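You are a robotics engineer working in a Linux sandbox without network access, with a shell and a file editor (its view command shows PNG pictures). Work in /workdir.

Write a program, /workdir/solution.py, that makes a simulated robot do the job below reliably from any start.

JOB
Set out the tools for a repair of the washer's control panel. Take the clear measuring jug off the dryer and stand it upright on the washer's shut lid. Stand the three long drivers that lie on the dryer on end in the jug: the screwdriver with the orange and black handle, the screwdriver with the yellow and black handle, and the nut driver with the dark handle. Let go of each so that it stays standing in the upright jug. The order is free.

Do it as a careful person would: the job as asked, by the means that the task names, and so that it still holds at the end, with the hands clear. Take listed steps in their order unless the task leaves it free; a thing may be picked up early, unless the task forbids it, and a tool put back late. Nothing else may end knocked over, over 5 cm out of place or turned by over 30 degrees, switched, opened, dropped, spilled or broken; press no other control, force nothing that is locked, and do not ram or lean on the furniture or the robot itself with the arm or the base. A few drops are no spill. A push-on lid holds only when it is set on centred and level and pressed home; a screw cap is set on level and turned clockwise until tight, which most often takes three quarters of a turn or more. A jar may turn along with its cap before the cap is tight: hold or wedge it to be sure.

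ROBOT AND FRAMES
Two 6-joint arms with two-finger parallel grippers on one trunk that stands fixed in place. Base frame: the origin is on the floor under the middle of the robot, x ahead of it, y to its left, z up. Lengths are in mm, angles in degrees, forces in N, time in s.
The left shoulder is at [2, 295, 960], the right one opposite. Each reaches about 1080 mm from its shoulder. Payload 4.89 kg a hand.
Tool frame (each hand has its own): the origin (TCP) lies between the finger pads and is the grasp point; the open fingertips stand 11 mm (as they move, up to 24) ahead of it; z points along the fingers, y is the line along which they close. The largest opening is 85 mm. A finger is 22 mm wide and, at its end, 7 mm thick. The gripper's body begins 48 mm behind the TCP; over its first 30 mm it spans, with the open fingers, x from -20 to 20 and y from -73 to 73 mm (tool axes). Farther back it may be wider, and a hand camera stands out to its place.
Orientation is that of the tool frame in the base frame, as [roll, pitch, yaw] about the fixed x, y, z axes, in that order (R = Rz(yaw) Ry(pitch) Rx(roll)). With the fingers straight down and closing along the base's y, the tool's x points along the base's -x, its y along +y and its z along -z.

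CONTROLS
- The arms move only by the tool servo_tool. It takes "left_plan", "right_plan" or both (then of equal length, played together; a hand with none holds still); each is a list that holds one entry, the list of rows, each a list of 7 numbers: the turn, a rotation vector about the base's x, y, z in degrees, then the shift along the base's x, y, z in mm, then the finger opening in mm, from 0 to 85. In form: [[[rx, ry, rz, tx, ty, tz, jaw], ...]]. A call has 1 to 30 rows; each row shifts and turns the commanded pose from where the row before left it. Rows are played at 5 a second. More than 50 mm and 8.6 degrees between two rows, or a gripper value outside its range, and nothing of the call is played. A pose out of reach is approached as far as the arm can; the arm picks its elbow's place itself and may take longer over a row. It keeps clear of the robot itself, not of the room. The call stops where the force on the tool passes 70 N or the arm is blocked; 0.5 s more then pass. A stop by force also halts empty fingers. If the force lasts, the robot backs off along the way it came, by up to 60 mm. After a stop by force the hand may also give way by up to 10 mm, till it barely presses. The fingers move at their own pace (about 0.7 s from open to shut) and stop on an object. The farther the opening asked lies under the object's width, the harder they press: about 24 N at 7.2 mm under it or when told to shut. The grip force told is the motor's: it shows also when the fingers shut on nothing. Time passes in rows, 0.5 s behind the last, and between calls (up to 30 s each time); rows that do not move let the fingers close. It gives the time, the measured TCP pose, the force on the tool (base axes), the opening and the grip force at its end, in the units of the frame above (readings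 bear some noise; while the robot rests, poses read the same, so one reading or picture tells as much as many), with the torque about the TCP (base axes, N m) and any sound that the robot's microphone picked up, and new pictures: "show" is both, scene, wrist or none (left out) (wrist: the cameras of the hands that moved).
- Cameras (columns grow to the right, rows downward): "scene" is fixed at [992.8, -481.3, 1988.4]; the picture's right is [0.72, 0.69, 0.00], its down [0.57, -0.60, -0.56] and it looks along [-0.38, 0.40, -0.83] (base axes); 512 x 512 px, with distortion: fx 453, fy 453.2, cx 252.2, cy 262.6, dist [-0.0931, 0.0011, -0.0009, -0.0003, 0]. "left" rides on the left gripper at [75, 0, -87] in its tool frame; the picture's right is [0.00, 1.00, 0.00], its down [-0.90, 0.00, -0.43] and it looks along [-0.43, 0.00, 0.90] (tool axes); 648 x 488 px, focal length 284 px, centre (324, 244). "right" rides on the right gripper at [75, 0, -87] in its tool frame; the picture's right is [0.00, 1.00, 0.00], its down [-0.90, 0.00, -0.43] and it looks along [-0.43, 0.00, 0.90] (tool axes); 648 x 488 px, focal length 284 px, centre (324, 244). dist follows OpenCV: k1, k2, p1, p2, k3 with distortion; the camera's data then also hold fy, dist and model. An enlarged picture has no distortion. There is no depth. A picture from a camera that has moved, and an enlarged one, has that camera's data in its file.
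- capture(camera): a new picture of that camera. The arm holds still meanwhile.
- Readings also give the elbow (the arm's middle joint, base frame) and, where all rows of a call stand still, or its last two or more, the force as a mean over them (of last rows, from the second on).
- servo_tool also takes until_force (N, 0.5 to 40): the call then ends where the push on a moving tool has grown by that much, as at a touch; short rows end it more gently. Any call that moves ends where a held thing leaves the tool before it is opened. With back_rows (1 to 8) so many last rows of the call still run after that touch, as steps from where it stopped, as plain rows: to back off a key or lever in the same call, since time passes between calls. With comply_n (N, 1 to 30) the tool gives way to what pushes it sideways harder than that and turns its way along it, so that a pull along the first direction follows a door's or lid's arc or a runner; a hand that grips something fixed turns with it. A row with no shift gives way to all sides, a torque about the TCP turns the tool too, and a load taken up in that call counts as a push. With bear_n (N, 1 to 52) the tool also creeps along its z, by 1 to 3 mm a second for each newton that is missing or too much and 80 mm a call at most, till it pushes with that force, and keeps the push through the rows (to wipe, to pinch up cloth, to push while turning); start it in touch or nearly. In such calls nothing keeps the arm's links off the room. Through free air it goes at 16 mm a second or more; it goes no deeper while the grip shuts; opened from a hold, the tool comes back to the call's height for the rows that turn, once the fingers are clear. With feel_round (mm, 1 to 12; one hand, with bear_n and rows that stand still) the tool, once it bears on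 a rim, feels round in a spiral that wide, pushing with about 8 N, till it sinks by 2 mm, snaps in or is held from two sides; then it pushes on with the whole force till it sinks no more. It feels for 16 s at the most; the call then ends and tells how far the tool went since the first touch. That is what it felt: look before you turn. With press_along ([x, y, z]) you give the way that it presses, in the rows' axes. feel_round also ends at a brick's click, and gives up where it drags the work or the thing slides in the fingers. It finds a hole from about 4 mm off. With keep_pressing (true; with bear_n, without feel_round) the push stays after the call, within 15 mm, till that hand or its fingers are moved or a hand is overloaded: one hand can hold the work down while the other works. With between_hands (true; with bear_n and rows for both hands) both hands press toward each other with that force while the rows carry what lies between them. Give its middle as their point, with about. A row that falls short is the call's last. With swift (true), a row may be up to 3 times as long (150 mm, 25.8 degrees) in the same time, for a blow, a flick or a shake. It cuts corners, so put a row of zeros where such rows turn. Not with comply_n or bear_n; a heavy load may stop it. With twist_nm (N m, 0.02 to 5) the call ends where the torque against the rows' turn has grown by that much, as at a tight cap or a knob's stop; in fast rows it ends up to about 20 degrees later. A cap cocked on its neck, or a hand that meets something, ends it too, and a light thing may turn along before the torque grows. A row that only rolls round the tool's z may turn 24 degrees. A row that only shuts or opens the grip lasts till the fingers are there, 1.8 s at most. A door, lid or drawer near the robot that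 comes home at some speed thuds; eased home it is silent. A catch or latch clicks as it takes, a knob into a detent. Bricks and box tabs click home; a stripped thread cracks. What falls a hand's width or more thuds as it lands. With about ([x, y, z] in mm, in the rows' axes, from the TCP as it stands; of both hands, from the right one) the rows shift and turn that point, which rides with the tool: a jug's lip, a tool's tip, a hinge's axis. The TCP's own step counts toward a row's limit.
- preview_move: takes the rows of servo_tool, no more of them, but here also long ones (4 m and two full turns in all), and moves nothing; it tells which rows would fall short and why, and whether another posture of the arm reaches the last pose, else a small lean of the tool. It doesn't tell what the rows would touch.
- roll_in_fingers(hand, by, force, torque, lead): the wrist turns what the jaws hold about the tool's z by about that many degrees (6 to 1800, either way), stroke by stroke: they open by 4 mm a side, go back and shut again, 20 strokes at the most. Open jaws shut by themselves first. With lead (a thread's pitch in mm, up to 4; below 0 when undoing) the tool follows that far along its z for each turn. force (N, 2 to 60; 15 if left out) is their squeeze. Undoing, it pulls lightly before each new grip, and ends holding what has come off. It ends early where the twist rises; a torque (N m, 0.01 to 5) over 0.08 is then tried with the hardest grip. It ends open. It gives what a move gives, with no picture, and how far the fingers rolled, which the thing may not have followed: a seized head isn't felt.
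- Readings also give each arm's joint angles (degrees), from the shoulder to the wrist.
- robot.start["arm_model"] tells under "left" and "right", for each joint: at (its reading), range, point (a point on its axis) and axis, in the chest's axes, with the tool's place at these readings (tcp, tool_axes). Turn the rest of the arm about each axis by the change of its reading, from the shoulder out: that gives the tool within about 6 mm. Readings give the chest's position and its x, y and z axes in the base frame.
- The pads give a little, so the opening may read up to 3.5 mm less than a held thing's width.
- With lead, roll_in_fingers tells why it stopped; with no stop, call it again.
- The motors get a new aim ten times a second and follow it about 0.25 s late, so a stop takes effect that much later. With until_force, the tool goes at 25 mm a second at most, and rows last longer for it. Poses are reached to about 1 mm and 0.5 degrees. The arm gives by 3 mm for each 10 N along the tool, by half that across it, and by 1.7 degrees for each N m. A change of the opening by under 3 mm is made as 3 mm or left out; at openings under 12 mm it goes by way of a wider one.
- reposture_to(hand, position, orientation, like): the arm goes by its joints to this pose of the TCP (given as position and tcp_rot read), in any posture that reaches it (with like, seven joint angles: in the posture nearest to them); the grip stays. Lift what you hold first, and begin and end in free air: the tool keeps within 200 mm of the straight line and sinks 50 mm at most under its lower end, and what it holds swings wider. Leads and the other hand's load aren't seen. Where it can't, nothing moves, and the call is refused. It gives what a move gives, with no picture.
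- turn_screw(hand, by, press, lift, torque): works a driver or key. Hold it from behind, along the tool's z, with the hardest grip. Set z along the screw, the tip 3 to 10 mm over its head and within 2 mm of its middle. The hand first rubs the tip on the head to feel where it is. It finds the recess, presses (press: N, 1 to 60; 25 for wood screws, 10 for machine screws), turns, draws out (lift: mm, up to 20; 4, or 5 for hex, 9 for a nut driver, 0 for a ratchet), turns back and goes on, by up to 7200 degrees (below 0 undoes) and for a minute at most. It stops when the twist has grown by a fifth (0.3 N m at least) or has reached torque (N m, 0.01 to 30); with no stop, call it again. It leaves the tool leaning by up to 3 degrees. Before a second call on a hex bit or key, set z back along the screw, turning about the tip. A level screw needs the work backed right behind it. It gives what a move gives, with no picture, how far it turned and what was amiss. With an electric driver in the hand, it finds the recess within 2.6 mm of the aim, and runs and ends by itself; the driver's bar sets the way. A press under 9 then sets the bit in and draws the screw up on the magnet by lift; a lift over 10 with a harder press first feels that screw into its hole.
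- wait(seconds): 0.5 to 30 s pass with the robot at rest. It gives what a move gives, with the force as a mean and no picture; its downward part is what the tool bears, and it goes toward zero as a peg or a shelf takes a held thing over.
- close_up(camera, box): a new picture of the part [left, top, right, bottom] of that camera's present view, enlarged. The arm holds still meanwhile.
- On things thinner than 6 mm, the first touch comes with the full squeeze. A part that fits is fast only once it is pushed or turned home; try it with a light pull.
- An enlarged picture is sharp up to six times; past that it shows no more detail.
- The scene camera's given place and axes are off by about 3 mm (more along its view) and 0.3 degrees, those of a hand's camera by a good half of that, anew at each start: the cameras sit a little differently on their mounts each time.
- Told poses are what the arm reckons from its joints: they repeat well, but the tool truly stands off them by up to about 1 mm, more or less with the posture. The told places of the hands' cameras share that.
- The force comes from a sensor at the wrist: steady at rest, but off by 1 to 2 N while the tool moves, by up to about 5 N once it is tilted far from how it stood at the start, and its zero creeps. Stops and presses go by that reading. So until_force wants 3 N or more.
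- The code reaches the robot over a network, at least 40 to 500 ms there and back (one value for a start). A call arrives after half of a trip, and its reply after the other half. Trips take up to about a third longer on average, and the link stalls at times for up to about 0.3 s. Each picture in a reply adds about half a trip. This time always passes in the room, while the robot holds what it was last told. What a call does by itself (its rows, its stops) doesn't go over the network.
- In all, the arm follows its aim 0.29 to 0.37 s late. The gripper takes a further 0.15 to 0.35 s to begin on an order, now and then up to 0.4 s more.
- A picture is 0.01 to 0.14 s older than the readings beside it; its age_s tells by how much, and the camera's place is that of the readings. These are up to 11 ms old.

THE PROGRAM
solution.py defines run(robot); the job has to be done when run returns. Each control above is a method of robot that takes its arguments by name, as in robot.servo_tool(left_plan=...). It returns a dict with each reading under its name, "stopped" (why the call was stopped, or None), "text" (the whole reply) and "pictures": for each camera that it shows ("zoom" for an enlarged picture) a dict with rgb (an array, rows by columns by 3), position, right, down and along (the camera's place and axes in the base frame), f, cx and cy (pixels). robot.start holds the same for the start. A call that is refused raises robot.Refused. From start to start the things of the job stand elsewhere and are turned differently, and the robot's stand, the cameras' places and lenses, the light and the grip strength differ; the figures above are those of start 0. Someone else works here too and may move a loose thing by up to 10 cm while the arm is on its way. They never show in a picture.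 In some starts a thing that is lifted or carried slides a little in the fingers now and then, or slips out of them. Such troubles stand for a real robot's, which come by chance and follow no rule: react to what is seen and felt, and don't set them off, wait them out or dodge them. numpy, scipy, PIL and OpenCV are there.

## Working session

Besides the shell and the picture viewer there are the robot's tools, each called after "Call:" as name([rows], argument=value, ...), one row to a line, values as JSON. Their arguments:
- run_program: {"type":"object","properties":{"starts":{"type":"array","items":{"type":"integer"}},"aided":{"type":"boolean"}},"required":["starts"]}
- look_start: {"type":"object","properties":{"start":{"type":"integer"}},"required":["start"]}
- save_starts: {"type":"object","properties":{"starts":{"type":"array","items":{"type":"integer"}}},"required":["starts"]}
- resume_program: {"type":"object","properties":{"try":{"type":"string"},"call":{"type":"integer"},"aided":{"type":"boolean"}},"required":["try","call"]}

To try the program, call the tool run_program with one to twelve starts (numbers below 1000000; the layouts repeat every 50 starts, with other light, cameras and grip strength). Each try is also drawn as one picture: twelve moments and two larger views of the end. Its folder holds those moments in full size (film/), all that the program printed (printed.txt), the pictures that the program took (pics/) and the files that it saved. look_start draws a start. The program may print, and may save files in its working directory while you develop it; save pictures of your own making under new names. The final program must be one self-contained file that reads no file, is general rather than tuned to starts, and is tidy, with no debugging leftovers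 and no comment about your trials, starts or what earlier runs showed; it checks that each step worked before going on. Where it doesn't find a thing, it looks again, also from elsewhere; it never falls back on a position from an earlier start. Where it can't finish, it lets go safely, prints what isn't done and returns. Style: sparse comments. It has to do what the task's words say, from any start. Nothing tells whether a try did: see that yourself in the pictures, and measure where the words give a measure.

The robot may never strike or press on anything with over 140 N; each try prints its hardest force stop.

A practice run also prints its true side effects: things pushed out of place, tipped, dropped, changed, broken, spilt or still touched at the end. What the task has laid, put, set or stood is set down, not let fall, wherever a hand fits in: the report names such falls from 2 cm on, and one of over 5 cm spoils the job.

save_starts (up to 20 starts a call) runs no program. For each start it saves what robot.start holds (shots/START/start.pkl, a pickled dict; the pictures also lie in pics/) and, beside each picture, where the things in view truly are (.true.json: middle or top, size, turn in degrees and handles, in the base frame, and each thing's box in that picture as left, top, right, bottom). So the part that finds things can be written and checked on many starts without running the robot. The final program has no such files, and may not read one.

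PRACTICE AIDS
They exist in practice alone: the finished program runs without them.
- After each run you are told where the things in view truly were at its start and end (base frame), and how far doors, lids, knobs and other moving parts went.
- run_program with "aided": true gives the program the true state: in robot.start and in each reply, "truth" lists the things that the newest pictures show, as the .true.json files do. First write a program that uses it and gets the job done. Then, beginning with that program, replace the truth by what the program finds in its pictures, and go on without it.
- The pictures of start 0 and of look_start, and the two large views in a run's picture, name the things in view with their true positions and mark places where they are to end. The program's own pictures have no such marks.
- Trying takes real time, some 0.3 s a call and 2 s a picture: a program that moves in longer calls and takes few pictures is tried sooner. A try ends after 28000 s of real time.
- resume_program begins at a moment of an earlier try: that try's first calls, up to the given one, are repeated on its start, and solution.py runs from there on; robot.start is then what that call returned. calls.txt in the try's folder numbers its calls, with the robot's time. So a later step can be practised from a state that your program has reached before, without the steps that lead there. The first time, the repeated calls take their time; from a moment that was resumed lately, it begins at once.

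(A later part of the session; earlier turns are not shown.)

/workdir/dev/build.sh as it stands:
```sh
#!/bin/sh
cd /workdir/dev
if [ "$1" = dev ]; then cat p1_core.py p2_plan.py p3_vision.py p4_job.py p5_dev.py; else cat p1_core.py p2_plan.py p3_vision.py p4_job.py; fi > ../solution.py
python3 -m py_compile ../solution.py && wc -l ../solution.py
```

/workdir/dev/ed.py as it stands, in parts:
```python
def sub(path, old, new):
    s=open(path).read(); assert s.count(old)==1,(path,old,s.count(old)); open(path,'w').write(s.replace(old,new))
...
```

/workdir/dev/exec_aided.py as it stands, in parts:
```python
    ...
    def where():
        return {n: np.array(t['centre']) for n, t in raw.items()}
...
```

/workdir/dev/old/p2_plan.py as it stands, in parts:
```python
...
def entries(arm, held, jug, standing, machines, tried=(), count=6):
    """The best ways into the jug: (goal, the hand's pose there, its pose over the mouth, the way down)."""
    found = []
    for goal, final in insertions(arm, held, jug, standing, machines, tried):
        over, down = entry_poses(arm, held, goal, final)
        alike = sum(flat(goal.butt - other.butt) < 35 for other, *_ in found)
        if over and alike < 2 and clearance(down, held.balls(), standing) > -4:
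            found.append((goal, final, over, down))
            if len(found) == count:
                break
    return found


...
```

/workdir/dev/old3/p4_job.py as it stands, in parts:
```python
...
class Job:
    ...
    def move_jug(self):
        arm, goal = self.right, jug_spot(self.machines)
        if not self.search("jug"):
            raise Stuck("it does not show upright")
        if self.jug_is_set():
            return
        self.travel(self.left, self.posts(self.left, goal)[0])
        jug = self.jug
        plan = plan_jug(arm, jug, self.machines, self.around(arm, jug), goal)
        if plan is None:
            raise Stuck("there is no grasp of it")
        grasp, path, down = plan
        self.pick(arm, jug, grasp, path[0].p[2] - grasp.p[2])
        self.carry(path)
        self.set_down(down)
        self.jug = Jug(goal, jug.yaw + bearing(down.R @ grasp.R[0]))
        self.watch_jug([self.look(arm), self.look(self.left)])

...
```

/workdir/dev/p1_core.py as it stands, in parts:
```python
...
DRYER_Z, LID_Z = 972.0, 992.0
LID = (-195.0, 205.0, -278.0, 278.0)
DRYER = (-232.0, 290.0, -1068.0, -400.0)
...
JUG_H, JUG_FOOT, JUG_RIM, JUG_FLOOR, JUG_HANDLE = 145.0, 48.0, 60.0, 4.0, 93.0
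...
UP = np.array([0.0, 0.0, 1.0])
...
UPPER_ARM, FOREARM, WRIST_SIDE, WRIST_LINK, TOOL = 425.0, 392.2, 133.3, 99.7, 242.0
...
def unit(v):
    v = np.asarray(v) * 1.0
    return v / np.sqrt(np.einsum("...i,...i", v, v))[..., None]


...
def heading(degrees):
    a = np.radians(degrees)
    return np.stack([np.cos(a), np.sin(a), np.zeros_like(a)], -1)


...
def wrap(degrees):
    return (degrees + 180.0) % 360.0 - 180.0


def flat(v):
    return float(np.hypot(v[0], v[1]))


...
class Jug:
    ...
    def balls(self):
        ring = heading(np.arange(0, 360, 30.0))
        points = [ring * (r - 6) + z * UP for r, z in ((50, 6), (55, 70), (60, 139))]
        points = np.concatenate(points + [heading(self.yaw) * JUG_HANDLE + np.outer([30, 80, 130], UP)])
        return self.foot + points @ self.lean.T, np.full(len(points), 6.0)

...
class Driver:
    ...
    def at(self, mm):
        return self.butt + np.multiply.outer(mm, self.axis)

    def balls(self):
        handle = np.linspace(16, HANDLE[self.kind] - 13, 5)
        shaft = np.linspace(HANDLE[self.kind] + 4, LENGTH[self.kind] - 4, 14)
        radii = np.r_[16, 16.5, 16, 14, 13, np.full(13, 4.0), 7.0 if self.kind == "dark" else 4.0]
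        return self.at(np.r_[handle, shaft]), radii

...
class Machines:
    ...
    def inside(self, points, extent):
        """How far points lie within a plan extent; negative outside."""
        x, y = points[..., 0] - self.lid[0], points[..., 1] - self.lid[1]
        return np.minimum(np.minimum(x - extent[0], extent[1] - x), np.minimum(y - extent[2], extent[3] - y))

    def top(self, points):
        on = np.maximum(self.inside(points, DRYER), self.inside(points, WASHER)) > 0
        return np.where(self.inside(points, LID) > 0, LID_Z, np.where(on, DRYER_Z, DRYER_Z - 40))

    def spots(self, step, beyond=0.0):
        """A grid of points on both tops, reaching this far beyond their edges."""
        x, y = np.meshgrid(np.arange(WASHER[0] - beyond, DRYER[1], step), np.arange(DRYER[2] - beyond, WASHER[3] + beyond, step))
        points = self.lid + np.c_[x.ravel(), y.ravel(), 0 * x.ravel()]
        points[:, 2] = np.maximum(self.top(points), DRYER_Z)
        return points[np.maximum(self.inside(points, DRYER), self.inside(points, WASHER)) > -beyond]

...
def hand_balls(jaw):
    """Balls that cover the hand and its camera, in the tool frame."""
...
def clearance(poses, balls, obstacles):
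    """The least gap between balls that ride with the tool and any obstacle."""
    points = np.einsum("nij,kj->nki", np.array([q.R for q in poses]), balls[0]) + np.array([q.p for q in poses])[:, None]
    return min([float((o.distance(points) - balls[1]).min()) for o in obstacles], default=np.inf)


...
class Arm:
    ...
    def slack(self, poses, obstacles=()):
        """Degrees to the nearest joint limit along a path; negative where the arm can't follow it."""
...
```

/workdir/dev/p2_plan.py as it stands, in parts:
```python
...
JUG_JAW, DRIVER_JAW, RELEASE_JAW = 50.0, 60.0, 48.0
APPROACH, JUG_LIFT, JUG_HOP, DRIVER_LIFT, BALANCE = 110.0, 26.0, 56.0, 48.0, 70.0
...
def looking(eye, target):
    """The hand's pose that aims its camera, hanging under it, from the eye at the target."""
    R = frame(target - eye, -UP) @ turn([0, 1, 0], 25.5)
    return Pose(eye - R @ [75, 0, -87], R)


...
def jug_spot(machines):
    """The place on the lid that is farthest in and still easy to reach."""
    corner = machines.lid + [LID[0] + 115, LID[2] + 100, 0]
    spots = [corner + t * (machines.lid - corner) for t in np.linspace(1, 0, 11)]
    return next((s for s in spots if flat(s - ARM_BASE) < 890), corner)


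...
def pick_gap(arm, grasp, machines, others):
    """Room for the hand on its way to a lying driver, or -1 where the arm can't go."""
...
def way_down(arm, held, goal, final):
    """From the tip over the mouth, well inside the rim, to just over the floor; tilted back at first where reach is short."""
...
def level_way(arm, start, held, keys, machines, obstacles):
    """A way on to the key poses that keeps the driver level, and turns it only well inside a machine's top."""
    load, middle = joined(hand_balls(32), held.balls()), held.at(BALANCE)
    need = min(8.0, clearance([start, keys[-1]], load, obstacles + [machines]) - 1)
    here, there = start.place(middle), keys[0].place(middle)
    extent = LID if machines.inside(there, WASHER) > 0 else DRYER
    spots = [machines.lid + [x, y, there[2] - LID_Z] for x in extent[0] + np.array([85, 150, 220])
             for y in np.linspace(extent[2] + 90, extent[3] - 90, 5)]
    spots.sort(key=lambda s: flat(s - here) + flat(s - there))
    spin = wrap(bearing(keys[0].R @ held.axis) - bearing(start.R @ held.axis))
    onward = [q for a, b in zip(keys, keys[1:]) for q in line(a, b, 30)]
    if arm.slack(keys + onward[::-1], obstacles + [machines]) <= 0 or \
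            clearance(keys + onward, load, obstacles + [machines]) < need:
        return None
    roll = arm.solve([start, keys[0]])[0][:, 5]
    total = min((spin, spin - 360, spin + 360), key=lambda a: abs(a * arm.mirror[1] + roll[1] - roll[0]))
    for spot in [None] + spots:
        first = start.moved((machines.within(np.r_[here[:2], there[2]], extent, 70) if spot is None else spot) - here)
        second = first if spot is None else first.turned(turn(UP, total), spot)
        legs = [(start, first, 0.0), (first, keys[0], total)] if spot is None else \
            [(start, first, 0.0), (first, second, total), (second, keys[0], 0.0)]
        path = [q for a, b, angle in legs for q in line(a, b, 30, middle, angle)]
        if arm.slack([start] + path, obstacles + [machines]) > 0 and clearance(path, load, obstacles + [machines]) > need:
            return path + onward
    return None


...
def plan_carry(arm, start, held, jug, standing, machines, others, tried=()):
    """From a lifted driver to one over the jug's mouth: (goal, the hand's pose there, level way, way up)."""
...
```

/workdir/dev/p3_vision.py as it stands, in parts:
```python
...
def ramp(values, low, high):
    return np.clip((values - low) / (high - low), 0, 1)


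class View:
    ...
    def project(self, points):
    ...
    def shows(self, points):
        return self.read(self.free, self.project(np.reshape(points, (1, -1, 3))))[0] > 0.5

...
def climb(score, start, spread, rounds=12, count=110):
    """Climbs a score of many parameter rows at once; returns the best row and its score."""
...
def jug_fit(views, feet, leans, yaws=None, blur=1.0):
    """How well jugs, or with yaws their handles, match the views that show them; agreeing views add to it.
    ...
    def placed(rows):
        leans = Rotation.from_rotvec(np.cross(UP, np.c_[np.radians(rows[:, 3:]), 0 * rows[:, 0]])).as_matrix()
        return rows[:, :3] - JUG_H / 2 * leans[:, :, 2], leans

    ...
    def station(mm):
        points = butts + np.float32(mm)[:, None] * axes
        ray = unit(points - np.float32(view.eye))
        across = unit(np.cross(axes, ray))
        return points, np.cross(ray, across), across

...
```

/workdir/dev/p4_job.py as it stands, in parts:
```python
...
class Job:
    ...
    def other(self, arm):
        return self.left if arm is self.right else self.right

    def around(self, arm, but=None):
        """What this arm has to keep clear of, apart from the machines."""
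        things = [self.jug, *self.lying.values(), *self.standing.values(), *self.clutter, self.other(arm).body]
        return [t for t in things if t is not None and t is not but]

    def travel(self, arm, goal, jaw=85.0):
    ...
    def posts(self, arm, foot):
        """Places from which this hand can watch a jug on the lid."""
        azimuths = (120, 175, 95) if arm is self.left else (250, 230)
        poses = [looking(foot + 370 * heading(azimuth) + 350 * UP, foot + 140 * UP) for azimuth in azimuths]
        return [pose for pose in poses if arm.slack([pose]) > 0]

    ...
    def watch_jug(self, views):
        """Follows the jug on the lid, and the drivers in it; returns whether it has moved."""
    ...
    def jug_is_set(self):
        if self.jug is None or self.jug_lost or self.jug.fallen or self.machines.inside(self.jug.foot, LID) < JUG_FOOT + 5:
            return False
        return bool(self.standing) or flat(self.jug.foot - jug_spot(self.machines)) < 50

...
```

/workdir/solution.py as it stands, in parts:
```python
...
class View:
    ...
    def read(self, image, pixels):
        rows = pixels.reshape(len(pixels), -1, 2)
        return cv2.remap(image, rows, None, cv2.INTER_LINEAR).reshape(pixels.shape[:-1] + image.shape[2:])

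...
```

```bash
cd /workdir/dev && cat p4_job.py
```

```text
# ---------------------------------------------------------------- doing

# The least fits that count as seen; less will do for a thing that shows just where it is expected.
MACHINES_FIT, JUG_FIT, LYING_FIT, STANDING_FIT = 0.4, 0.53, 0.52, 0.42
JUG_STILL_FIT, LYING_STILL_FIT = 0.3, 0.4
JUG_PLAIN, HANDLE_PLAIN = 0.68, 0.35


class Job:
    def __init__(self, robot):
        self.robot, self.readings = robot, dict(robot.start)
        self.left, self.right = Arm(robot, "left", self.readings), Arm(robot, "right", self.readings)
        self.machines, self.jug, self.lying, self.standing, self.clutter = None, None, {}, {}, []
        self.just_seen, self.missed, self.jug_lost = None, Counter(), False
        self.holder, self.held_width, self.trail = None, 0.0, []
        self.undone = ["jug", *LENGTH]

    # ---- moving

    def other(self, arm):
        return self.left if arm is self.right else self.right

    def around(self, arm, but=None):
        """What this arm has to keep clear of, apart from the machines."""
        things = [self.jug, *self.lying.values(), *self.standing.values(), *self.clutter, self.other(arm).body]
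        return [t for t in things if t is not None and t is not but]

    def travel(self, arm, goal, jaw=85.0):
        if np.linalg.norm(arm.pose.p - goal.p) < 3 and np.allclose(arm.pose.R, goal.R, atol=0.02) and arm.jaw == jaw:
            return
        obstacles = self.around(arm) + [self.machines] * (self.machines is not None)
        path = plan_travel(arm, arm.pose, goal, hand_balls(max(jaw, arm.jaw)), obstacles)
        if path is None or clearance([goal], hand_balls(jaw), [self.other(arm).body]) < 10:
            raise Stuck(f"no free way for the {arm.side} hand")
        stopped = arm.play(path, jaw)
        if stopped or np.linalg.norm(arm.pose.p - goal.p) > 12:
            raise Trouble(f"the {arm.side} hand did not get there: {stopped}")

    def park(self, arm):
        self.travel(arm, next(pose for owner, pose in self.lookouts() if owner is arm))

    def make_way(self, arm):
        """Sends the other hand out of this one's way; the left one watches the jug's place meanwhile."""
        if arm is self.left:
            self.park(self.right)
        else:
            self.travel(self.left, self.posts(self.left, self.jug.foot if self.jug_is_set() else jug_spot(self.machines))[0])

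    def carry(self, path, **guard):
        """Moves what is held; returns whether the guard ended the move."""
        arm = self.holder
        stopped = arm.play(path, **guard)
        self.trail += path[:np.argmin([np.linalg.norm(q.p - arm.pose.p) for q in path])] if stopped else path
        if arm.width < 0.4 * self.held_width or "left the tool" in (stopped or ""):
            self.let_go()
            raise Trouble("it slipped out of the fingers")
        if stopped and not guard:
            raise Trouble(f"the move was stopped: {stopped}")
        return bool(stopped)

    def retrace(self, length):
        """Takes what is held back along the way it came, until the trail is this long."""
        kept = self.trail[:length]
        self.carry(self.trail[length - 1:][::-1])
        self.trail = kept

    def let_go(self):
        arm, self.holder = self.holder, None
        arm.grip(RELEASE_JAW, 4)
        clear = next((q for q in map(arm.pose.backed, (APPROACH, 95, 80)) if arm.slack([q]) > -8), arm.pose.backed(65))
        arm.play(line(arm.pose, clear, 12))

    def set_down(self, down):
        """Lowers what is held until it touches at the height expected, or twice at another."""
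        arm, touched = self.holder, np.inf
        for _ in range(4):
            self.carry(line(arm.pose, down.moved(-8 * UP), 1.5), until_force=4)
            if arm.pose.p[2] < down.p[2] + 5 or touched - arm.pose.p[2] < 2.5:
                break
            touched = arm.pose.p[2]
        self.let_go()

    def put_back(self):
        grasp = self.trail[0]
        if len(self.trail) > 2:
            self.retrace(2)
        self.set_down(grasp)

    # ---- looking

    def look(self, arm):
        reply = self.robot.capture(camera=arm.side)
        return View(reply["pictures"][arm.side], [self.left.body, self.right.body])

    def survey(self):
        for x, y, z in ((500, 0, 1360), (440, 120, 1450), (560, -100, 1400)):
            for arm, side in ((self.left, 420), (self.right, -250)):
                self.travel(arm, Pose(np.array([x, y + side, z], float), aim(0, 15)))
            machines, fit = find_machines([self.look(self.left), self.look(self.right)])
            if fit > MACHINES_FIT:
                self.machines = machines
                return
        raise Stuck("the washer and the dryer were not found")

    def lookouts(self):
        """Places to look down from: over the whole dryer, over the whole washer, then over parts of them."""
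        places = ((self.right, -185, -735, 408, 13), (self.left, -185, 20, 408, 13), (self.right, -30, -680, 358, 24),
                  (self.right, -190, -450, 340, 8), (self.right, -190, -950, 320, 8), (self.left, -90, -120, 370, 20))
        poses = [(arm, Pose(self.machines.lid + [x, y, z], aim(0, pitch))) for arm, x, y, z, pitch in places]
        return [(arm, pose) for arm, pose in poses if arm.slack([pose]) > 0]

    def posts(self, arm, foot):
        """Places from which this hand can watch a jug on the lid."""
        azimuths = (120, 175, 95) if arm is self.left else (250, 230)
        poses = [looking(foot + 370 * heading(azimuth) + 350 * UP, foot + 140 * UP) for azimuth in azimuths]
        return [pose for pose in poses if arm.slack([pose]) > 0]

    def see_jug(self, views, near=None):
        """The upright jug as the views show it, or None."""
        jug, fit, plain = find_jug(views, self.machines, near)
        moved = flat(jug.foot - self.jug.foot)
        if plain < HANDLE_PLAIN and moved < 15:
            jug.yaw = self.jug.yaw
        return jug if fit > (JUG_STILL_FIT if moved < 10 else JUG_FIT) else None

    def see_drivers(self, view, kinds, near=None):
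        """Those of these drivers that the view shows lying, no two in one place."""
        fits = [fit for kind in kinds for fit in find_lying([view], self.machines, kind, near)]
        taken = [d for d in [*self.lying.values(), *self.standing.values()] if d.kind not in kinds]
        found = {}
        for driver, fit in sorted(fits, key=lambda o: -o[1]):
            free = all(np.linalg.norm(driver.middle - d.middle) > 25 for d in taken + list(found.values()))
            stayed = near is not None and flat(driver.middle - near) < 10
            least = LYING_STILL_FIT if stayed else LYING_FIT - 0.05 * self.missed[driver.kind]
            if fit > least and free and driver.kind not in found:
                found[driver.kind] = driver
        return found

    def views_from(self, places):
        """A view from each of these places that its hand can get to."""
        for arm, pose in places:
            try:
                self.travel(arm, pose)
            except Stuck:
                continue
            yield self.look(arm)

    def scan(self, wanted=None):
        """Looks down from one lookout after another, noting all that lies there; yields each view and its drivers."""
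        for number, view in enumerate(self.views_from(self.lookouts())):
            found = self.see_drivers(view, [k for k in LENGTH if k not in self.standing])
            self.lying.update({k: d for k, d in found.items() if number == 0 or k == wanted or k not in self.lying})
            if number == 0:
                self.clutter = find_clutter(view, self.machines, self.lying.values())
            yield view, found

    def search(self, kind):
        return any(kind in found for _, found in self.scan(kind))

    def search_jug(self):
        """Finds the jug, upright or fallen, and goes nearer until its handle shows plainly."""
        views, fit = [], 0.0
        for view, _ in self.scan():
            views.append(view)
            jug, fit, plain = find_jug(views, self.machines)
            if fit > JUG_PLAIN and (len(self.lying) + len(self.standing) == 3 or len(views) > 2):
                break
        if views and fit <= JUG_PLAIN:
            fallen = find_fallen(views, self.machines)
            if fallen[1] > max(fit + 0.15, JUG_PLAIN):
                jug, fit, plain = fallen
        if fit < JUG_FIT:
            raise Stuck("it was not found")
        self.note(jug)
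        poses = [looking(jug.middle + 210 * heading(azimuth) + 260 * UP, jug.middle) for azimuth in (185, 230, 140, 260)]
        nearer = self.views_from((self.right, pose) for pose in poses if self.right.slack([pose], [self.machines]) > 0)
        while plain < HANDLE_PLAIN and (view := next(nearer, None)):
            views.append(view)
            jug.yaw, plain = find_handle(views, jug.foot, jug.lean)

    def see_standing(self, views):
        """Updates the drivers in the jug; returns how well each shows."""
        fits = {}
        for kind, last in self.standing.items():
            self.standing[kind], fits[kind] = find_standing(views, self.machines, kind, self.jug, last)
        return fits

    def watch_jug(self, views):
        """Follows the jug on the lid, and the drivers in it; returns whether it has moved."""
        jug = self.see_jug(views, self.jug.foot)
        elsewhere = self.views_from((self.left, pose) for pose in self.posts(self.left, self.jug.foot))
        while jug is None and (view := next(elsewhere, None)):
            views = [view]
            jug = self.see_jug(views)
        if jug is None:
            self.jug_lost = True
            raise Trouble("the jug does not show upright")
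        if flat(jug.foot - self.jug.foot) < 6:
            return False
        self.note(jug)
        self.see_standing(views)
        return True

    def inspect_jug(self):
        """Pictures of the jug from several sides."""
        views = []
        for arm, count in ((self.right, 1), (self.left, 2)):
            for pose in self.posts(arm, self.jug.foot)[:count]:
                self.travel(arm, pose)
                views.append(self.look(arm))
            self.park(arm)
        self.watch_jug(views)
        return views

    # ---- the steps

    def sight(self, arm, thing):
        """The thing as this hand's camera shows it near its last place, or None."""
        if isinstance(thing, Jug):
            return thing if thing.fallen else self.see_jug([self.look(arm)], thing.foot)
        return self.see_drivers(self.look(arm), [thing.kind], thing.middle).get(thing.kind)

    def pick(self, arm, thing, grasp, lift):
        """Takes the thing by this grasp, corrected by what the hand sees on its way there, and lifts it."""
        is_jug = isinstance(thing, Jug)
        jaw, thinnest, thickest = (JUG_JAW, 2, 9) if is_jug else (DRIVER_JAW, 24, 39)
        self.travel(arm, grasp.backed(APPROACH), jaw)
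        for second in (False, True):
            seen = self.sight(arm, thing)
            if seen is None:
                raise Trouble("it does not show where it was")
            spin = wrap(seen.yaw - thing.yaw)
            if np.linalg.norm(seen.middle - thing.middle) > 14 or abs(spin) > (20 if is_jug else 10):
                self.note(seen)
                raise Trouble("it is not where it was")
            aimed = grasp.turned(turn(UP, 0 if is_jug else spin), thing.middle).moved(seen.middle - thing.middle)
            arm.play(line(arm.pose, aimed.backed(70), 15))
            arm.play(line(arm.pose, aimed, 4.5), until_force=8)
            if np.linalg.norm(arm.pose.p - aimed.p) < 6:
                now = seen if second else self.sight(arm, seen)
                if now and flat(now.middle - seen.middle) < 10 and (is_jug or abs(wrap(now.yaw - seen.yaw)) < 12):
                    break
            arm.play(line(arm.pose, aimed.backed(APPROACH), 12))
        else:
            raise Trouble("the fingers met something on the way")
        arm.grip(0, 5)
        self.holder, self.held_width, self.trail = arm, arm.width, [arm.pose]
        if not thinnest < arm.width < thickest:
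            self.let_go()
            raise Trouble("the fingers missed it")
        if not is_jug:
            del self.lying[thing.kind]
        self.carry(line(arm.pose, arm.pose.moved(lift * UP), 10))
        self.trail = [self.trail[0], arm.pose]

    def note(self, thing):
        """Remembers where a thing now is; drivers in the jug go along with it."""
        if isinstance(thing, Driver):
            self.lying[thing.kind], self.just_seen = thing, thing.kind
            return
        for kind, driver in list(self.standing.items()):
            old, new = (Pose(jug.foot, turn(UP, jug.yaw)) for jug in (self.jug, thing))
            self.standing[kind] = driver.held_by(old).placed_by(new)
        if thing.fallen:
            self.standing.clear()
        self.jug, self.jug_lost = thing, False

    def jug_is_set(self):
        if self.jug is None or self.jug_lost or self.jug.fallen or self.machines.inside(self.jug.foot, LID) < JUG_FOOT + 5:
            return False
        return bool(self.standing) or flat(self.jug.foot - jug_spot(self.machines)) < 50

    def move_jug(self):
        self.search_jug()
        if self.jug_is_set():
            return
        jug, goal = self.jug, jug_spot(self.machines)
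        for arm in (self.right, self.left):
            self.make_way(arm)
            plan = (plan_righting if jug.fallen else plan_jug)(arm, jug, self.machines, self.around(arm, jug), goal)
            if plan:
                break
        else:
            raise Stuck("there is no grasp of it")
        grasp, path, down = plan
        self.pick(arm, jug, grasp, path[0].p[2] - grasp.p[2])
        self.carry(path)
        self.set_down(down)
        self.note(Jug(goal, bearing(down.R @ grasp.R.T @ jug.lean @ heading(jug.yaw))))
        self.watch_jug([self.look(self.right), self.look(self.left)])

    def shift(self, driver):
        """Lays the driver where the right hand can take it by its butt."""
        for halfway, arm in product((False, True), (self.right, self.left)):
            self.make_way(arm)
            plan = plan_shift(arm, self.right, driver, self.machines, self.around(arm, driver), halfway)
            if plan:
                grasp, path, down = plan
                self.pick(arm, driver, grasp, path[0].p[2] - grasp.p[2])
                self.carry(path)
                self.set_down(down)
                self.note(driver.held_by(grasp).placed_by(down))
                return
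        raise Stuck("there is no grasp of it")

    def plan_entry(self, start, held, but=None, tried=()):
        return plan_carry(self.right, start, held, self.jug, list(self.standing.values()), self.machines, self.around(self.right, but), tried)

    def insert(self, held):
        """Takes the held driver to the jug, lowers it until its tip is on the floor, and lets go."""
        arm, tried = self.right, []
        for _ in range(9):
            plan = self.plan_entry(arm.pose, held, tried=tried)
            if plan is None:
                break
            goal, final, level, up = plan
            self.carry(level)
            if self.watch_jug([self.look(self.left)]):
                continue
            self.carry(up)
            views = [self.look(arm), self.look(self.left)]
            held, _ = find_held(views, self.machines, held, arm.pose)
            final = hand_for(held, goal, final.R[:, 2])
            down = way_down(arm, held, goal, final)
            if self.watch_jug(views[1:]) or down is None or clearance([final], hand_balls(RELEASE_JAW), self.around(arm)) < -2:
                continue
            self.carry(line(arm.pose, down[0], 5, held.tip))
            outside = len(self.trail)
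            if not self.carry(down, until_force=6):
                self.carry(line(arm.pose, final.moved(20 * goal.axis), 1.3), until_force=3.5)
            floor = self.jug.foot[2] + JUG_FLOOR
            if arm.pose.place(held.tip)[2] > floor + 7:
                held, _ = find_held([self.look(arm), self.look(self.left)], self.machines, held, arm.pose)
            if arm.pose.place(held.tip)[2] < floor + 7 + 3 * len(tried):
                self.standing[held.kind] = held.placed_by(arm.pose)
                self.let_go()
                return
            tried.append(goal)
            self.retrace(outside)
        raise Stuck("there is no way into the jug")

    def stand(self, kind):
        arm, known, self.just_seen = self.right, self.just_seen == kind, None
        if not known and not self.search(kind):
            driver, fit = find_standing(self.inspect_jug(), self.machines, kind, self.jug)
            if fit < STANDING_FIT or any(np.linalg.norm(driver.middle - d.middle) < 22 for d in self.standing.values()):
                self.missed[kind] += 1
                raise Stuck("it was not found")
            self.standing[kind] = driver
            return
        self.make_way(arm)
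        if self.watch_jug([self.look(self.left)]) and not self.jug_is_set():
            return
        driver = self.lying[kind]
        grasp = standing_grasp(arm, driver, self.machines, self.around(arm, driver))
        plan = grasp and self.plan_entry(grasp.moved(DRIVER_LIFT * UP), driver.held_by(grasp), driver)
        if plan is None:
            if grasp and known:
                raise Stuck("there is no way into the jug")
            self.shift(driver)
            return
        self.pick(arm, driver, grasp, DRIVER_LIFT)
        self.insert(driver.held_by(grasp))
        views = [self.look(arm), self.look(self.left)]
        self.watch_jug(views[1:])
        self.see_standing(views)

    def check(self):
        """Looks at the result; a driver that turns out to lie about is to be stood again."""
        fits = self.see_standing(self.inspect_jug())
        self.undone = ["jug"] * (not self.jug_is_set()) + [k for k in LENGTH if fits.get(k, 0) < STANDING_FIT]
        doubtful = [self.standing.pop(k) for k in self.undone if k in self.standing]
        self.standing.update({d.kind: d for d in doubtful if not self.search(d.kind)})

    def work(self):
        self.survey()
        tries, stuck = Counter(), Counter()

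        def pending():
            names = [k for k in LENGTH if k not in self.standing] if self.jug_is_set() else ["jug"]
            return [name for name in names if tries[name] < 20 and stuck[name] < 3]

        while pending():
            name = min(pending(), key=stuck.__getitem__)
            tries[name] += 1
            try:
                if name == "jug":
                    self.move_jug()
                else:
                    self.stand(name)
            except (Trouble, self.robot.Refused) as trouble:
                print(f"{NAME[name]}: {trouble}")
                stuck[name] += isinstance(trouble, Stuck)
                self.free_hands()
            if not pending() and self.jug_is_set():
                self.check()

    def free_hands(self):
        try:
            if self.holder:
                self.put_back()
        except (Trouble, self.robot.Refused):
            if self.holder:
                self.let_go()


def run(robot):
    job = Job(robot)
    try:
        job.work()
    except (Trouble, robot.Refused) as trouble:
        print(f"Stopped: {trouble}")
    finally:
        job.free_hands()
    if job.undone:
        print("Not seen to stand in its place:", ", ".join(NAME[name] for name in job.undone))
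    else:
        print("The jug stands on the washer's lid with the three drivers standing in it.")
```

```bash
cd /workdir/dev && ./build.sh && cd .. && python3 - <<'EOF'
import ast,re,collections
src=open('solution.py').read()
t=ast.parse(src)
names=collections.Counter(re.findall(r'[A-Za-z_]\w*',src))
defs=[]
for n in ast.walk(t):
    if isinstance(n,(ast.FunctionDef,ast.ClassDef)): defs.append(n.name)
    if isinstance(n,(ast.Import,ast.ImportFrom)):
        defs+= [(a.asname or a.name) for a in n.names]
for n in t.body:
    if isinstance(n,ast.Assign):
        for x in ast.walk(n.targets[0]):
            if isinstance(x,ast.Name): defs.append(x.id)
print([d for d in defs if names[d]<2])
# unused locals / args
for f in ast.walk(t):
    if isinstance(f,ast.FunctionDef):
        st={x.id for x in ast.walk(f) if isinstance(x,ast.Name) and isinstance(x.ctx,ast.Store)}|{a.arg for a in f.args.args}
        ld={x.id for x in ast.walk(f) if isinstance(x,ast.Name) and isinstance(x.ctx,ast.Load)}
        u=st-ld-{'_','self','cls'}
        if u: print(f.name,u)
print([(i+1,len(l)) for i,l in enumerate(src.splitlines()) if len(l)>130])
print(re.findall(r'open\(|truth|pickle|json|imwrite',src))
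EOF
```

```text
1559 ../solution.py
['run']
[(311, 131), (720, 135), (737, 139), (816, 135), (824, 140), (919, 144), (941, 133), (1003, 139), (1011, 134), (1448, 142)]
[]
```

```bash
cd /workdir/dev && mkdir -p old4 && cp p*.py old4/ && awk 'length>120 {print FILENAME":"FNR": "length": "$0}' p1_core.py p2_plan.py p3_vision.py p4_job.py; python3 -c "import black" ; cat ed.py
```

```text
p1_core.py:244: 129:         x, y = np.meshgrid(np.arange(WASHER[0] - beyond, DRYER[1], step), np.arange(DRYER[2] - beyond, WASHER[3] + beyond, step))
p1_core.py:267: 122:     balls = [(0, 0, -100, 42), (0, 0, -140, 42), (0, 0, -190, 46), (0, 0, -TOOL, 60), (80, 0, -98, 28), (52, 0, -115, 22)]
p1_core.py:270: 122:         balls += [(0, s * (w + 13), end - 48, 14), (0, s * (w + 17), -55, 17), (0, s * 46, -80, 21), (0, s * 18, -68, 22)]
p1_core.py:281: 121:     points = np.einsum("nij,kj->nki", np.array([q.R for q in poses]), balls[0]) + np.array([q.p for q in poses])[:, None]
p1_core.py:311: 131:         """Joint angles in the elbow-up posture (the elbow straight where out of reach), and points along the wrist and forearm."""
p1_core.py:315: 122:         pan = np.degrees(np.arctan2(w[:, 1], w[:, 0]) - np.arcsin(np.minimum(WRIST_SIDE / np.hypot(w[:, 0], w[:, 1]), 1)))
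p2_plan.py:32: 130:     for via, first, last in sorted(product((0, 1), (0, 60, 130, 210), (0, 60, 130, 210)), key=lambda o: 300 * o[0] + o[1] + o[2]):
p2_plan.py:90: 125:                 options.append((min(gap, 22) + min(slack, 12) - abs(off - 88) / 5 - abs(pitch - 15) / 4 - 4 * camera, grasp))
p2_plan.py:215: 126:     """From the tip over the mouth, well inside the rim, to just over the floor; tilted back at first where reach is short."""
p2_plan.py:234: 125:     choices = {"close": ((0, 35, 70), (0.4, 0.15), (0.8, 0.95, 0.6)), "wide": ((70, 110, 150), (0.0, -0.3), (0.2, 0.5, 0.8))}
p2_plan.py:272: 122:         if arm.slack([start] + path, obstacles + [machines]) > 0 and clearance(path, load, obstacles + [machines]) > need:
p2_plan.py:284: 128:     for yaw, dx in ((112, -35), (68, 55), (90, 110), (90, 0), (112, 0), (68, 10), (90, -100), (68, 100), (112, -70), (125, -40),
p2_plan.py:299: 126:         down = way_down(arm, held, goal, final) if sum(flat(goal.butt - other.butt) < 35 for other, *_ in found) < 2 else None
p2_plan.py:338: 135:         for dx, dy, yaw in product(np.arange(extent[0] + 80, extent[1] - 80, 50), np.arange(extent[2] + 70, extent[3] - 60, 50), yaws):
p2_plan.py:344: 121:                 cost = flat(goal.at(BALANCE) - here) + abs(wrap(yaw - driver.yaw)) + abs(wrap(yaw - 90)) + 400 * crossing
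p2_plan.py:355: 139:         return any(taker.slack([q.moved(70 * UP), q.backed(APPROACH)]) > 12 and pick_gap(taker, q, machines, others) > 25 for q in retakes)
p2_plan.py:360: 127:     yaws, tops = (range(0, 360, 30), [(DRYER, DRYER_Z)]) if halfway else (range(60, 151, 15), [(DRYER, DRYER_Z), (LID, LID_Z)])
p3_vision.py:62: 135:             self.maps["paints"] = np.dstack([vivid * ramp(np.abs(hue - 0.32), 0.22, 0.1), vivid * ramp(np.abs(hue - 0.74), 0.24, 0.12),
p3_vision.py:63: 128:                                              ramp(light, 0.66, 0.38) * ramp(np.abs(strength), 0.55, 0.3), np.log(light + 0.05)])
p3_vision.py:67: 125:         """Per piece of the curves: the steps of light and of green from left to right, of light along it, and its length."""
p3_vision.py:70: 140:             planes = [cv2.GaussianBlur(p, (0, 0), b) for p, b in ((light.mean(2), blur), (light @ np.float32([-0.6, 1, -0.4]), blur + 0.6))]
p3_vision.py:71: 123:             slopes = [cv2.Sobel(p, -1, dx, 1 - dx) * b * 0.31 for p, b in zip(planes, (blur, blur + 0.6)) for dx in (1, 0)]
p3_vision.py:130: 130:     """In the jug's own axes, for eyes at these places: its outline with the inside on the left, then the rest of rim and foot."""
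p3_vision.py:137: 123:     angles = [np.where(over_foot, front, back[:, ::-1]), half * one, -half * one, np.where(over_rim, back, front[:, ::-1]),
p3_vision.py:165: 144:         tinted = faint - 0.7 * np.tanh(green / 0.008) * ramp(np.abs(green), 0.07, 0.035) + np.multiply.outer([0.3, -0.2], np.tanh(light / 0.07))
p3_vision.py:171: 128:             total += ((np.minimum(one, other) + 0.15 * (one + other)) * length[:, 0]).sum(2).max(0) / (length[:, 0].sum(1) + 15)
p3_vision.py:187: 133:     """The upright jug that fits the views best, on either machine or near a point; how well it fits, and how plain its handle is."""
p3_vision.py:215: 121:     rows[:, 2] = np.maximum(machines.top(rows), DRYER_Z) + np.interp(np.hypot(*rows[:, 3:].T), (0, 30, 85), (72, 78, 52))
p3_vision.py:218: 128:     best, fit = max((climb(lambda r: jug_fit(views, *placed(r)), s, (3, 3, 3, 3, 3), 8, 63) for s in seeds), key=lambda o: o[1])
p3_vision.py:242: 129:     rim = [(10, 10, 6, a, paint) for a in (110, 140, 180, -140, -110)] + [(size - 7, 7, 6, a, paint) for a in (-60, -25, 25, 60)]
p3_vision.py:247: 121:     points = points + ball[:, None] * out + disc[:, None] * unit(out - (out * axes).sum(-1, keepdims=True) * axes + 1e-6)
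p3_vision.py:249: 139:     step = 0.5 * np.tanh(np.abs(seen[..., 2, 3] - seen[..., 1, 3]) / 0.25) + 0.5 * np.tanh(np.abs(seen[..., 3, 3] - seen[..., 0, 3]) / 0.4)
p3_vision.py:257: 134:         points, along, across = station([0.15 * size + d for d in (-5, -1.6, 1.6, 5)] + [0.79 * size - d for d in (-5, -1.6, 1.6, 5)])
p3_vision.py:275: 122:     """Butts and axes of lying drivers, from the handle's x, y, the yaw, and what is added to the height and the slope."""
p3_vision.py:306: 121:         pixels = view.project(spots[:, None, None] + np.array([6, 40])[:, None, None] * heading(np.arange(0, 360, 22.5)))
p3_vision.py:357: 130:         outside = np.maximum(np.hypot(*rows[:, :2].T) - JUG_FOOT + 4, 0) + np.maximum(np.hypot(*rows[:, 2:4].T) - JUG_RIM + 12, 0)
p3_vision.py:383: 125:             middle, half = np.r_[middle, blob[0, 2]], heading(angle + 90.0 * (sides[1] > sides[0])) * (np.ptp(sides) / 2 + 3)
p4_job.py:49: 125:             self.travel(self.left, self.posts(self.left, self.jug.foot if self.jug_is_set() else jug_spot(self.machines))[0])
p4_job.py:177: 121:         poses = [looking(jug.middle + 210 * heading(azimuth) + 260 * UP, jug.middle) for azimuth in (185, 230, 140, 260)]
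p4_job.py:271: 123:         if self.jug is None or self.jug_lost or self.jug.fallen or self.machines.inside(self.jug.foot, LID) < JUG_FOOT + 5:
p4_job.py:309: 142:         return plan_carry(self.right, start, held, self.jug, list(self.standing.values()), self.machines, self.around(self.right, but), tried)
p4_job.py:327: 127:             if self.watch_jug(views[1:]) or down is None or clearance([final], hand_balls(RELEASE_JAW), self.around(arm)) < -2:
def sub(path, old, new):
    s=open(path).read(); assert s.count(old)==1,(path,old,s.count(old)); open(path,'w').write(s.replace(old,new))
def between(path, start, end, new):
    s=open(path).read(); i=s.index(start); j=s.index(end,i) if end else len(s); open(path,'w').write(s[:i]+new+s[j:])Traceback (most recent call last):
  File "<string>", line 1, in <module>
    import black
ModuleNotFoundError: No module named 'black'
```

```bash
cd /workdir/dev && cat > tidy.py <<'EOF'
from ed import sub
a,b,c,d='p1_core.py','p2_plan.py','p3_vision.py','p4_job.py'
sub(a,"DRYER[1], step), np.arange(DRYER[2] - beyond","DRYER[1], step),\n                           np.arange(DRYER[2] - beyond")
sub(a,"(0, 0, -TOOL, 60), (80, 0, -98, 28), (52, 0, -115, 22)]","(0, 0, -TOOL, 60),\n             (80, 0, -98, 28), (52, 0, -115, 22)]")
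sub(a,"(0, s * (w + 17), -55, 17), (0, s * 46","(0, s * (w + 17), -55, 17),\n                  (0, s * 46")
sub(a,"""    points = np.einsum("nij,kj->nki", np.array([q.R for q in poses]), balls[0]) + np.array([q.p for q in poses])[:, None]
""","""    axes, origins = np.array([q.R for q in poses]), np.array([q.p for q in poses])
    points = np.einsum("nij,kj->nki", axes, balls[0]) + origins[:, None]
""")
sub(a,"Joint angles in the elbow-up posture (the elbow straight where out of reach), and points along the wrist and forearm.","Joint angles with the elbow up (straight where out of reach), and points along the wrist and forearm.")
sub(a,"""        pan = np.degrees(np.arctan2(w[:, 1], w[:, 0]) - np.arcsin(np.minimum(WRIST_SIDE / np.hypot(w[:, 0], w[:, 1]), 1)))
""","""        offset = np.arcsin(np.minimum(WRIST_SIDE / np.hypot(w[:, 0], w[:, 1]), 1))
        pan = np.degrees(np.arctan2(w[:, 1], w[:, 0]) - offset)
""")
sub(b,"""    for via, first, last in sorted(product((0, 1), (0, 60, 130, 210), (0, 60, 130, 210)), key=lambda o: 300 * o[0] + o[1] + o[2]):
""","""    detours = product((0, 1), (0, 60, 130, 210), (0, 60, 130, 210))
    for via, first, last in sorted(detours, key=lambda o: 300 * o[0] + o[1] + o[2]):
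""")
sub(b,"""                options.append((min(gap, 22) + min(slack, 12) - abs(off - 88) / 5 - abs(pitch - 15) / 4 - 4 * camera, grasp))
""","""                merit = min(gap, 22) + min(slack, 12) - abs(off - 88) / 5 - abs(pitch - 15) / 4 - 4 * camera
                options.append((merit, grasp))
""")
sub(b,"From the tip over the mouth, well inside the rim, to just over the floor; tilted back at first where reach is short.","From the tip over the mouth to just over the jug's floor; tilted back at first where reach is short.")
sub(b,'''(0.8, 0.95, 0.6)), "wide"''','''(0.8, 0.95, 0.6)),\n               "wide"''')
sub(b,"""    need = min(8.0, clearance([start, keys[-1]], load, obstacles + [machines]) - 1)
""","""    room = obstacles + [machines]
    need = min(8.0, clearance([start, keys[-1]], load, room) - 1)
""")
sub(b,"""    if arm.slack(keys + onward[::-1], obstacles + [machines]) <= 0 or \\
            clearance(keys + onward, load, obstacles + [machines]) < need:
""","""    if arm.slack(keys + onward[::-1], room) <= 0 or clearance(keys + onward, load, room) < need:
""")
sub(b,"if arm.slack([start] + path, obstacles + [machines]) > 0 and clearance(path, load, obstacles + [machines]) > need:","if arm.slack([start] + path, room) > 0 and clearance(path, load, room) > need:")
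sub(b,"""(90, -100), (68, 100), (112, -70), (125, -40),
                    (125, -80), (140, -50)):""","""(90, -100), (68, 100),
                    (112, -70), (125, -40), (125, -80), (140, -50)):""")
sub(b,"""        down = way_down(arm, held, goal, final) if sum(flat(goal.butt - other.butt) < 35 for other, *_ in found) < 2 else None
""","""        alike = sum(flat(goal.butt - other.butt) < 35 for other, *_ in found)
        down = way_down(arm, held, goal, final) if alike < 2 else None
""")
sub(b,"""        for dx, dy, yaw in product(np.arange(extent[0] + 80, extent[1] - 80, 50), np.arange(extent[2] + 70, extent[3] - 60, 50), yaws):
""","""        xs, ys = np.arange(extent[0] + 80, extent[1] - 80, 50), np.arange(extent[2] + 70, extent[3] - 60, 50)
        for dx, dy, yaw in product(xs, ys, yaws):
""")
sub(b,"""                cost = flat(goal.at(BALANCE) - here) + abs(wrap(yaw - driver.yaw)) + abs(wrap(yaw - 90)) + 400 * crossing
                places.append((cost, goal))
""","""                cost = flat(goal.at(BALANCE) - here) + abs(wrap(yaw - driver.yaw)) + abs(wrap(yaw - 90))
                places.append((cost + 400 * crossing, goal))
""")
sub(b,"""> 12 and pick_gap(taker, q, machines, others) > 25 for q in retakes)""","""> 12 and
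                   pick_gap(taker, q, machines, others) > 25 for q in retakes)""")
sub(b,"""    yaws, tops = (range(0, 360, 30), [(DRYER, DRYER_Z)]) if halfway else (range(60, 151, 15), [(DRYER, DRYER_Z), (LID, LID_Z)])
""","""    yaws = range(0, 360, 30) if halfway else range(60, 151, 15)
    tops = [(DRYER, DRYER_Z)] if halfway else [(DRYER, DRYER_Z), (LID, LID_Z)]
""")
sub(c,"""            self.maps["paints"] = np.dstack([vivid * ramp(np.abs(hue - 0.32), 0.22, 0.1), vivid * ramp(np.abs(hue - 0.74), 0.24, 0.12),
                                             ramp(light, 0.66, 0.38) * ramp(np.abs(strength), 0.55, 0.3), np.log(light + 0.05)])
""","""            self.maps["paints"] = np.dstack([vivid * ramp(np.abs(hue - 0.32), 0.22, 0.1),
                                             vivid * ramp(np.abs(hue - 0.74), 0.24, 0.12),
                                             ramp(light, 0.66, 0.38) * ramp(np.abs(strength), 0.55, 0.3),
                                             np.log(light + 0.05)])
""")
sub(c,"Per piece of the curves: the steps of light and of green from left to right, of light along it, and its length.","Per piece of the curves: the steps of light and of green across it, of light along it, and its length.")
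sub(c,"""            planes = [cv2.GaussianBlur(p, (0, 0), b) for p, b in ((light.mean(2), blur), (light @ np.float32([-0.6, 1, -0.4]), blur + 0.6))]
            slopes = [cv2.Sobel(p, -1, dx, 1 - dx) * b * 0.31 for p, b in zip(planes, (blur, blur + 0.6)) for dx in (1, 0)]
""","""            planes = ((light.mean(2), blur), (light @ np.float32([-0.6, 1, -0.4]), blur + 0.6))
            planes = [(cv2.GaussianBlur(p, (0, 0), b), b) for p, b in planes]
            slopes = [cv2.Sobel(p, -1, dx, 1 - dx) * b * 0.31 for p, b in planes for dx in (1, 0)]
""")
sub(c,"In the jug's own axes, for eyes at these places: its outline with the inside on the left, then the rest of rim and foot.","In the jug's axes, seen from these eyes: its outline (the inside on the left), then the rest of rim and foot.")
sub(c,"""-half * one, np.where(over_rim, back, front[:, ::-1]),
              np.where(over_rim, front, back),""","""-half * one,
              np.where(over_rim, back, front[:, ::-1]), np.where(over_rim, front, back),""")
sub(c,"""        tinted = faint - 0.7 * np.tanh(green / 0.008) * ramp(np.abs(green), 0.07, 0.035) + np.multiply.outer([0.3, -0.2], np.tanh(light / 0.07))
""","""        tint = 0.7 * np.tanh(green / 0.008) * ramp(np.abs(green), 0.07, 0.035)
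        tinted = faint - tint + np.multiply.outer([0.3, -0.2], np.tanh(light / 0.07))
""")
sub(c,"""            total += ((np.minimum(one, other) + 0.15 * (one + other)) * length[:, 0]).sum(2).max(0) / (length[:, 0].sum(1) + 15)
""","""            both = np.minimum(one, other) + 0.15 * (one + other)
            total += (both * length[:, 0]).sum(2).max(0) / (length[:, 0].sum(1) + 15)
""")
sub(c,"The upright jug that fits the views best, on either machine or near a point; how well it fits, and how plain its handle is.","The best fitting upright jug, on either machine or near a point; its fit, and how plainly its handle shows.")
sub(c,"""    rows[:, 2] = np.maximum(machines.top(rows), DRYER_Z) + np.interp(np.hypot(*rows[:, 3:].T), (0, 30, 85), (72, 78, 52))
""","""    height = np.interp(np.hypot(*rows[:, 3:].T), (0, 30, 85), (72, 78, 52))
    rows[:, 2] = np.maximum(machines.top(rows), DRYER_Z) + height
""")
sub(c,"""    best, fit = max((climb(lambda r: jug_fit(views, *placed(r)), s, (3, 3, 3, 3, 3), 8, 63) for s in seeds), key=lambda o: o[1])
""","""    fits = [climb(lambda r: jug_fit(views, *placed(r)), s, (3, 3, 3, 3, 3), 8, 63) for s in seeds]
    best, fit = max(fits, key=lambda o: o[1])
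""")
sub(c,"(110, 140, 180, -140, -110)] + [(size","(110, 140, 180, -140, -110)]\n    rim += [(size")
sub(c,"""    points = points + ball[:, None] * out + disc[:, None] * unit(out - (out * axes).sum(-1, keepdims=True) * axes + 1e-6)
""","""    radial = unit(out - (out * axes).sum(-1, keepdims=True) * axes + 1e-6)
    points = points + ball[:, None] * out + disc[:, None] * radial
""")
sub(c,"""    step = 0.5 * np.tanh(np.abs(seen[..., 2, 3] - seen[..., 1, 3]) / 0.25) + 0.5 * np.tanh(np.abs(seen[..., 3, 3] - seen[..., 0, 3]) / 0.4)
""","""    step = 0.5 * np.tanh(np.abs(seen[..., 2, 3] - seen[..., 1, 3]) / 0.25)
    step += 0.5 * np.tanh(np.abs(seen[..., 3, 3] - seen[..., 0, 3]) / 0.4)
""")
sub(c,"""        points, along, across = station([0.15 * size + d for d in (-5, -1.6, 1.6, 5)] + [0.79 * size - d for d in (-5, -1.6, 1.6, 5)])
""","""        bands = np.array([-5, -1.6, 1.6, 5])
        points, _, across = station(np.r_[0.15 * size + bands, 0.79 * size - bands])
""")
sub(c,"Butts and axes of lying drivers, from the handle's x, y, the yaw, and what is added to the height and the slope.","Butts and axes of lying drivers, from the handle's x and y, the yaw, and any extra height and slope.")
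sub(c,"""        pixels = view.project(spots[:, None, None] + np.array([6, 40])[:, None, None] * heading(np.arange(0, 360, 22.5)))
""","""        pixels = view.project(spots[:, None, None] + np.multiply.outer([6, 40], heading(np.arange(0, 360, 22.5))))
""")
sub(c,"""JUG_FOOT + 4, 0) + np.maximum(np.hypot(*rows[:, 2:4].T)""","""JUG_FOOT + 4, 0) + \\
            np.maximum(np.hypot(*rows[:, 2:4].T)""")
sub(c,"""            middle, half = np.r_[middle, blob[0, 2]], heading(angle + 90.0 * (sides[1] > sides[0])) * (np.ptp(sides) / 2 + 3)
""","""            middle = np.r_[middle, blob[0, 2]]
            half = heading(angle + 90.0 * (sides[1] > sides[0])) * (np.ptp(sides) / 2 + 3)
""")
sub(d,"""            self.travel(self.left, self.posts(self.left, self.jug.foot if self.jug_is_set() else jug_spot(self.machines))[0])
""","""            foot = self.jug.foot if self.jug_is_set() else jug_spot(self.machines)
            self.travel(self.left, self.posts(self.left, foot)[0])
""")
sub(d,"looking(jug.middle + 210 * heading(azimuth) + 260 * UP, jug.middle) for azimuth in (185","looking(jug.middle + 210 * heading(a) + 260 * UP, jug.middle) for a in (185")
sub(d,"""        if self.jug is None or self.jug_lost or self.jug.fallen or self.machines.inside(self.jug.foot, LID) < JUG_FOOT + 5:
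            return False
        return bool(self.standing) or flat(self.jug.foot - jug_spot(self.machines)) < 50
""","""        jug = self.jug
        if jug is None or self.jug_lost or jug.fallen or self.machines.inside(jug.foot, LID) < JUG_FOOT + 5:
            return False
        return bool(self.standing) or flat(jug.foot - jug_spot(self.machines)) < 50
""")
sub(d,"""        return plan_carry(self.right, start, held, self.jug, list(self.standing.values()), self.machines, self.around(self.right, but), tried)
""","""        standing, others = list(self.standing.values()), self.around(self.right, but)
        return plan_carry(self.right, start, held, self.jug, standing, self.machines, others, tried)
""")
sub(d,"""            if self.watch_jug(views[1:]) or down is None or clearance([final], hand_balls(RELEASE_JAW), self.around(arm)) < -2:
""","""            moved = self.watch_jug(views[1:])
            if moved or down is None or clearance([final], hand_balls(RELEASE_JAW), self.around(arm)) < -2:
""")
EOF
python3 tidy.py && ./build.sh && awk 'length>120 {print FILENAME":"FNR": "length": "$0}' ../solution.py; cat t2.py | head -60; cat t31.py | head -40
```

```text
1588 ../solution.py
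../solution.py:907: 122:               np.where(over_rim, back, front[:, ::-1]), np.where(over_rim, front, back), np.where(over_foot, back, front)]
from vlib import *
import pickle
np.set_printoptions(suppress=True,precision=0)
def left_body(foot):
    q=looking(foot+370*heading(120)+350*UP,foot+140*UP)
    return Arm(None,'left',{'left_position':q.p,'left_tcp_rot':Rotation.from_matrix(q.R).as_euler('xyz',degrees=True),'left_grip_width':85}).body
def layout(s):
    return true_things(json.load(open(f'/workdir/shots/{s}/pics/000_scene.true.json'))['things'])
if __name__=='__main__':
  for s in range(30):
    T=layout(s)
    arm=Arm(None,'right',{}); M=T['machines']; t0=time.time()
    ds=[T[k] for k in LENGTH]
    goal=jug_spot(M); LB=left_body(goal)
    pj=plan_jug(arm,T['jug'],M,ds+[LB],goal)
    if pj is None: print(s,'NO JUG PLAN'); continue
    g=pj[0]; spin=bearing(pj[2].R@g.R[0]); z=np.array([q.p[2]-g.p[2] for q in pj[1]])
    txt=f"{s} {time.time()-t0:.1f}s n{len(z)} hi{(z>47).sum()} pitch {np.degrees(np.arccos(-g.R[2,2])):.0f} off {wrap(bearing(g.p-T['jug'].foot)-T['jug'].yaw):.0f} spin {spin:.0f}|"
    jug=Jug(goal,T['jug'].yaw+spin); standing=[]
    for D in ds:
        oth=[o for o in ds if o is not D and o.kind not in [x.kind for x in standing]]+[jug,LB]+standing
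        g=standing_grasp(arm,D,M,oth)
        if g is None:
            ps=plan_shift(arm,arm,D,M,oth,False)
            if ps is None: txt+=' NOSHIFT'; continue
            D=D.held_by(ps[0]).placed_by(ps[2]); g=standing_grasp(arm,D,M,oth); txt+=f' shift{len(ps[1])}'
        held=D.held_by(g); pe=plan_carry(arm,g.moved(DRIVER_LIFT*UP),held,jug,standing,M,oth)
        if pe is None: txt+=' NOENTRY'; continue
        txt+=f" lw{len(pe[2])} up{len(pe[3])}"
        G=pe[0]; ah=bearing(jug.foot-arm.base); dn=way_down(arm,held,G,pe[1])
        txt+=f" a{wrap(bearing(-G.axis)-ah):.0f} s{(G.tip-jug.foot)@heading(bearing(-G.axis)+90):.0f} l{np.degrees(np.arccos(-G.axis[2])):.0f} c{clearance([pe[1]],hand_balls(48),standing+[jug]):.0f}/{min(99,clearance(dn+[pe[1]],held.balls(),standing)):.0f} |"
        standing.append(G)
    print(txt,f'{time.time()-t0:.1f}s')
from vlib import *
from itertools import groupby
runs=sorted(r for r in glob.glob('/workdir/runs/0*_start*') if os.path.exists(r+'/log.json') and int(os.path.basename(r)[:3])>=int(sys.argv[1]))
for run in runs:
    L=[e for e in run_log(run) if e.get('lid')]
    seqs=[list(g) for k,g in groupby(L,key=lambda e:e['tag']) if k in('search','carry_')]
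    seqs=[seqs[0]]+[s for s in seqs[1:] if s[0]['tag']=='carry_' or (run.endswith('014_start117') and len(s)>3)]
    for seq in seqs:
        T=[true_things(e['truth']) for e in seq if e.get('truth')]; T=[t for t in T if 'jug' in t]
        if not T: continue
        J=T[-1]['jug']; M=Machines(np.array(seq[0]['lid'])); views=[]; o=[]
        for e in seq[:6]:
            views.append(V(e)); t=time.time(); F,fit,pl=find_jug(views,M); t=time.time()-t
            o.append('%.0f/%.0f(%.2f %.2f)'%(flat(F.foot-J.foot),wrap(F.yaw-J.yaw),fit,pl))
        print(run[-12:],'T%d'%T[-1]['jug_tilt'],' '.join(o),'%.1fs'%t,flush=True)
```

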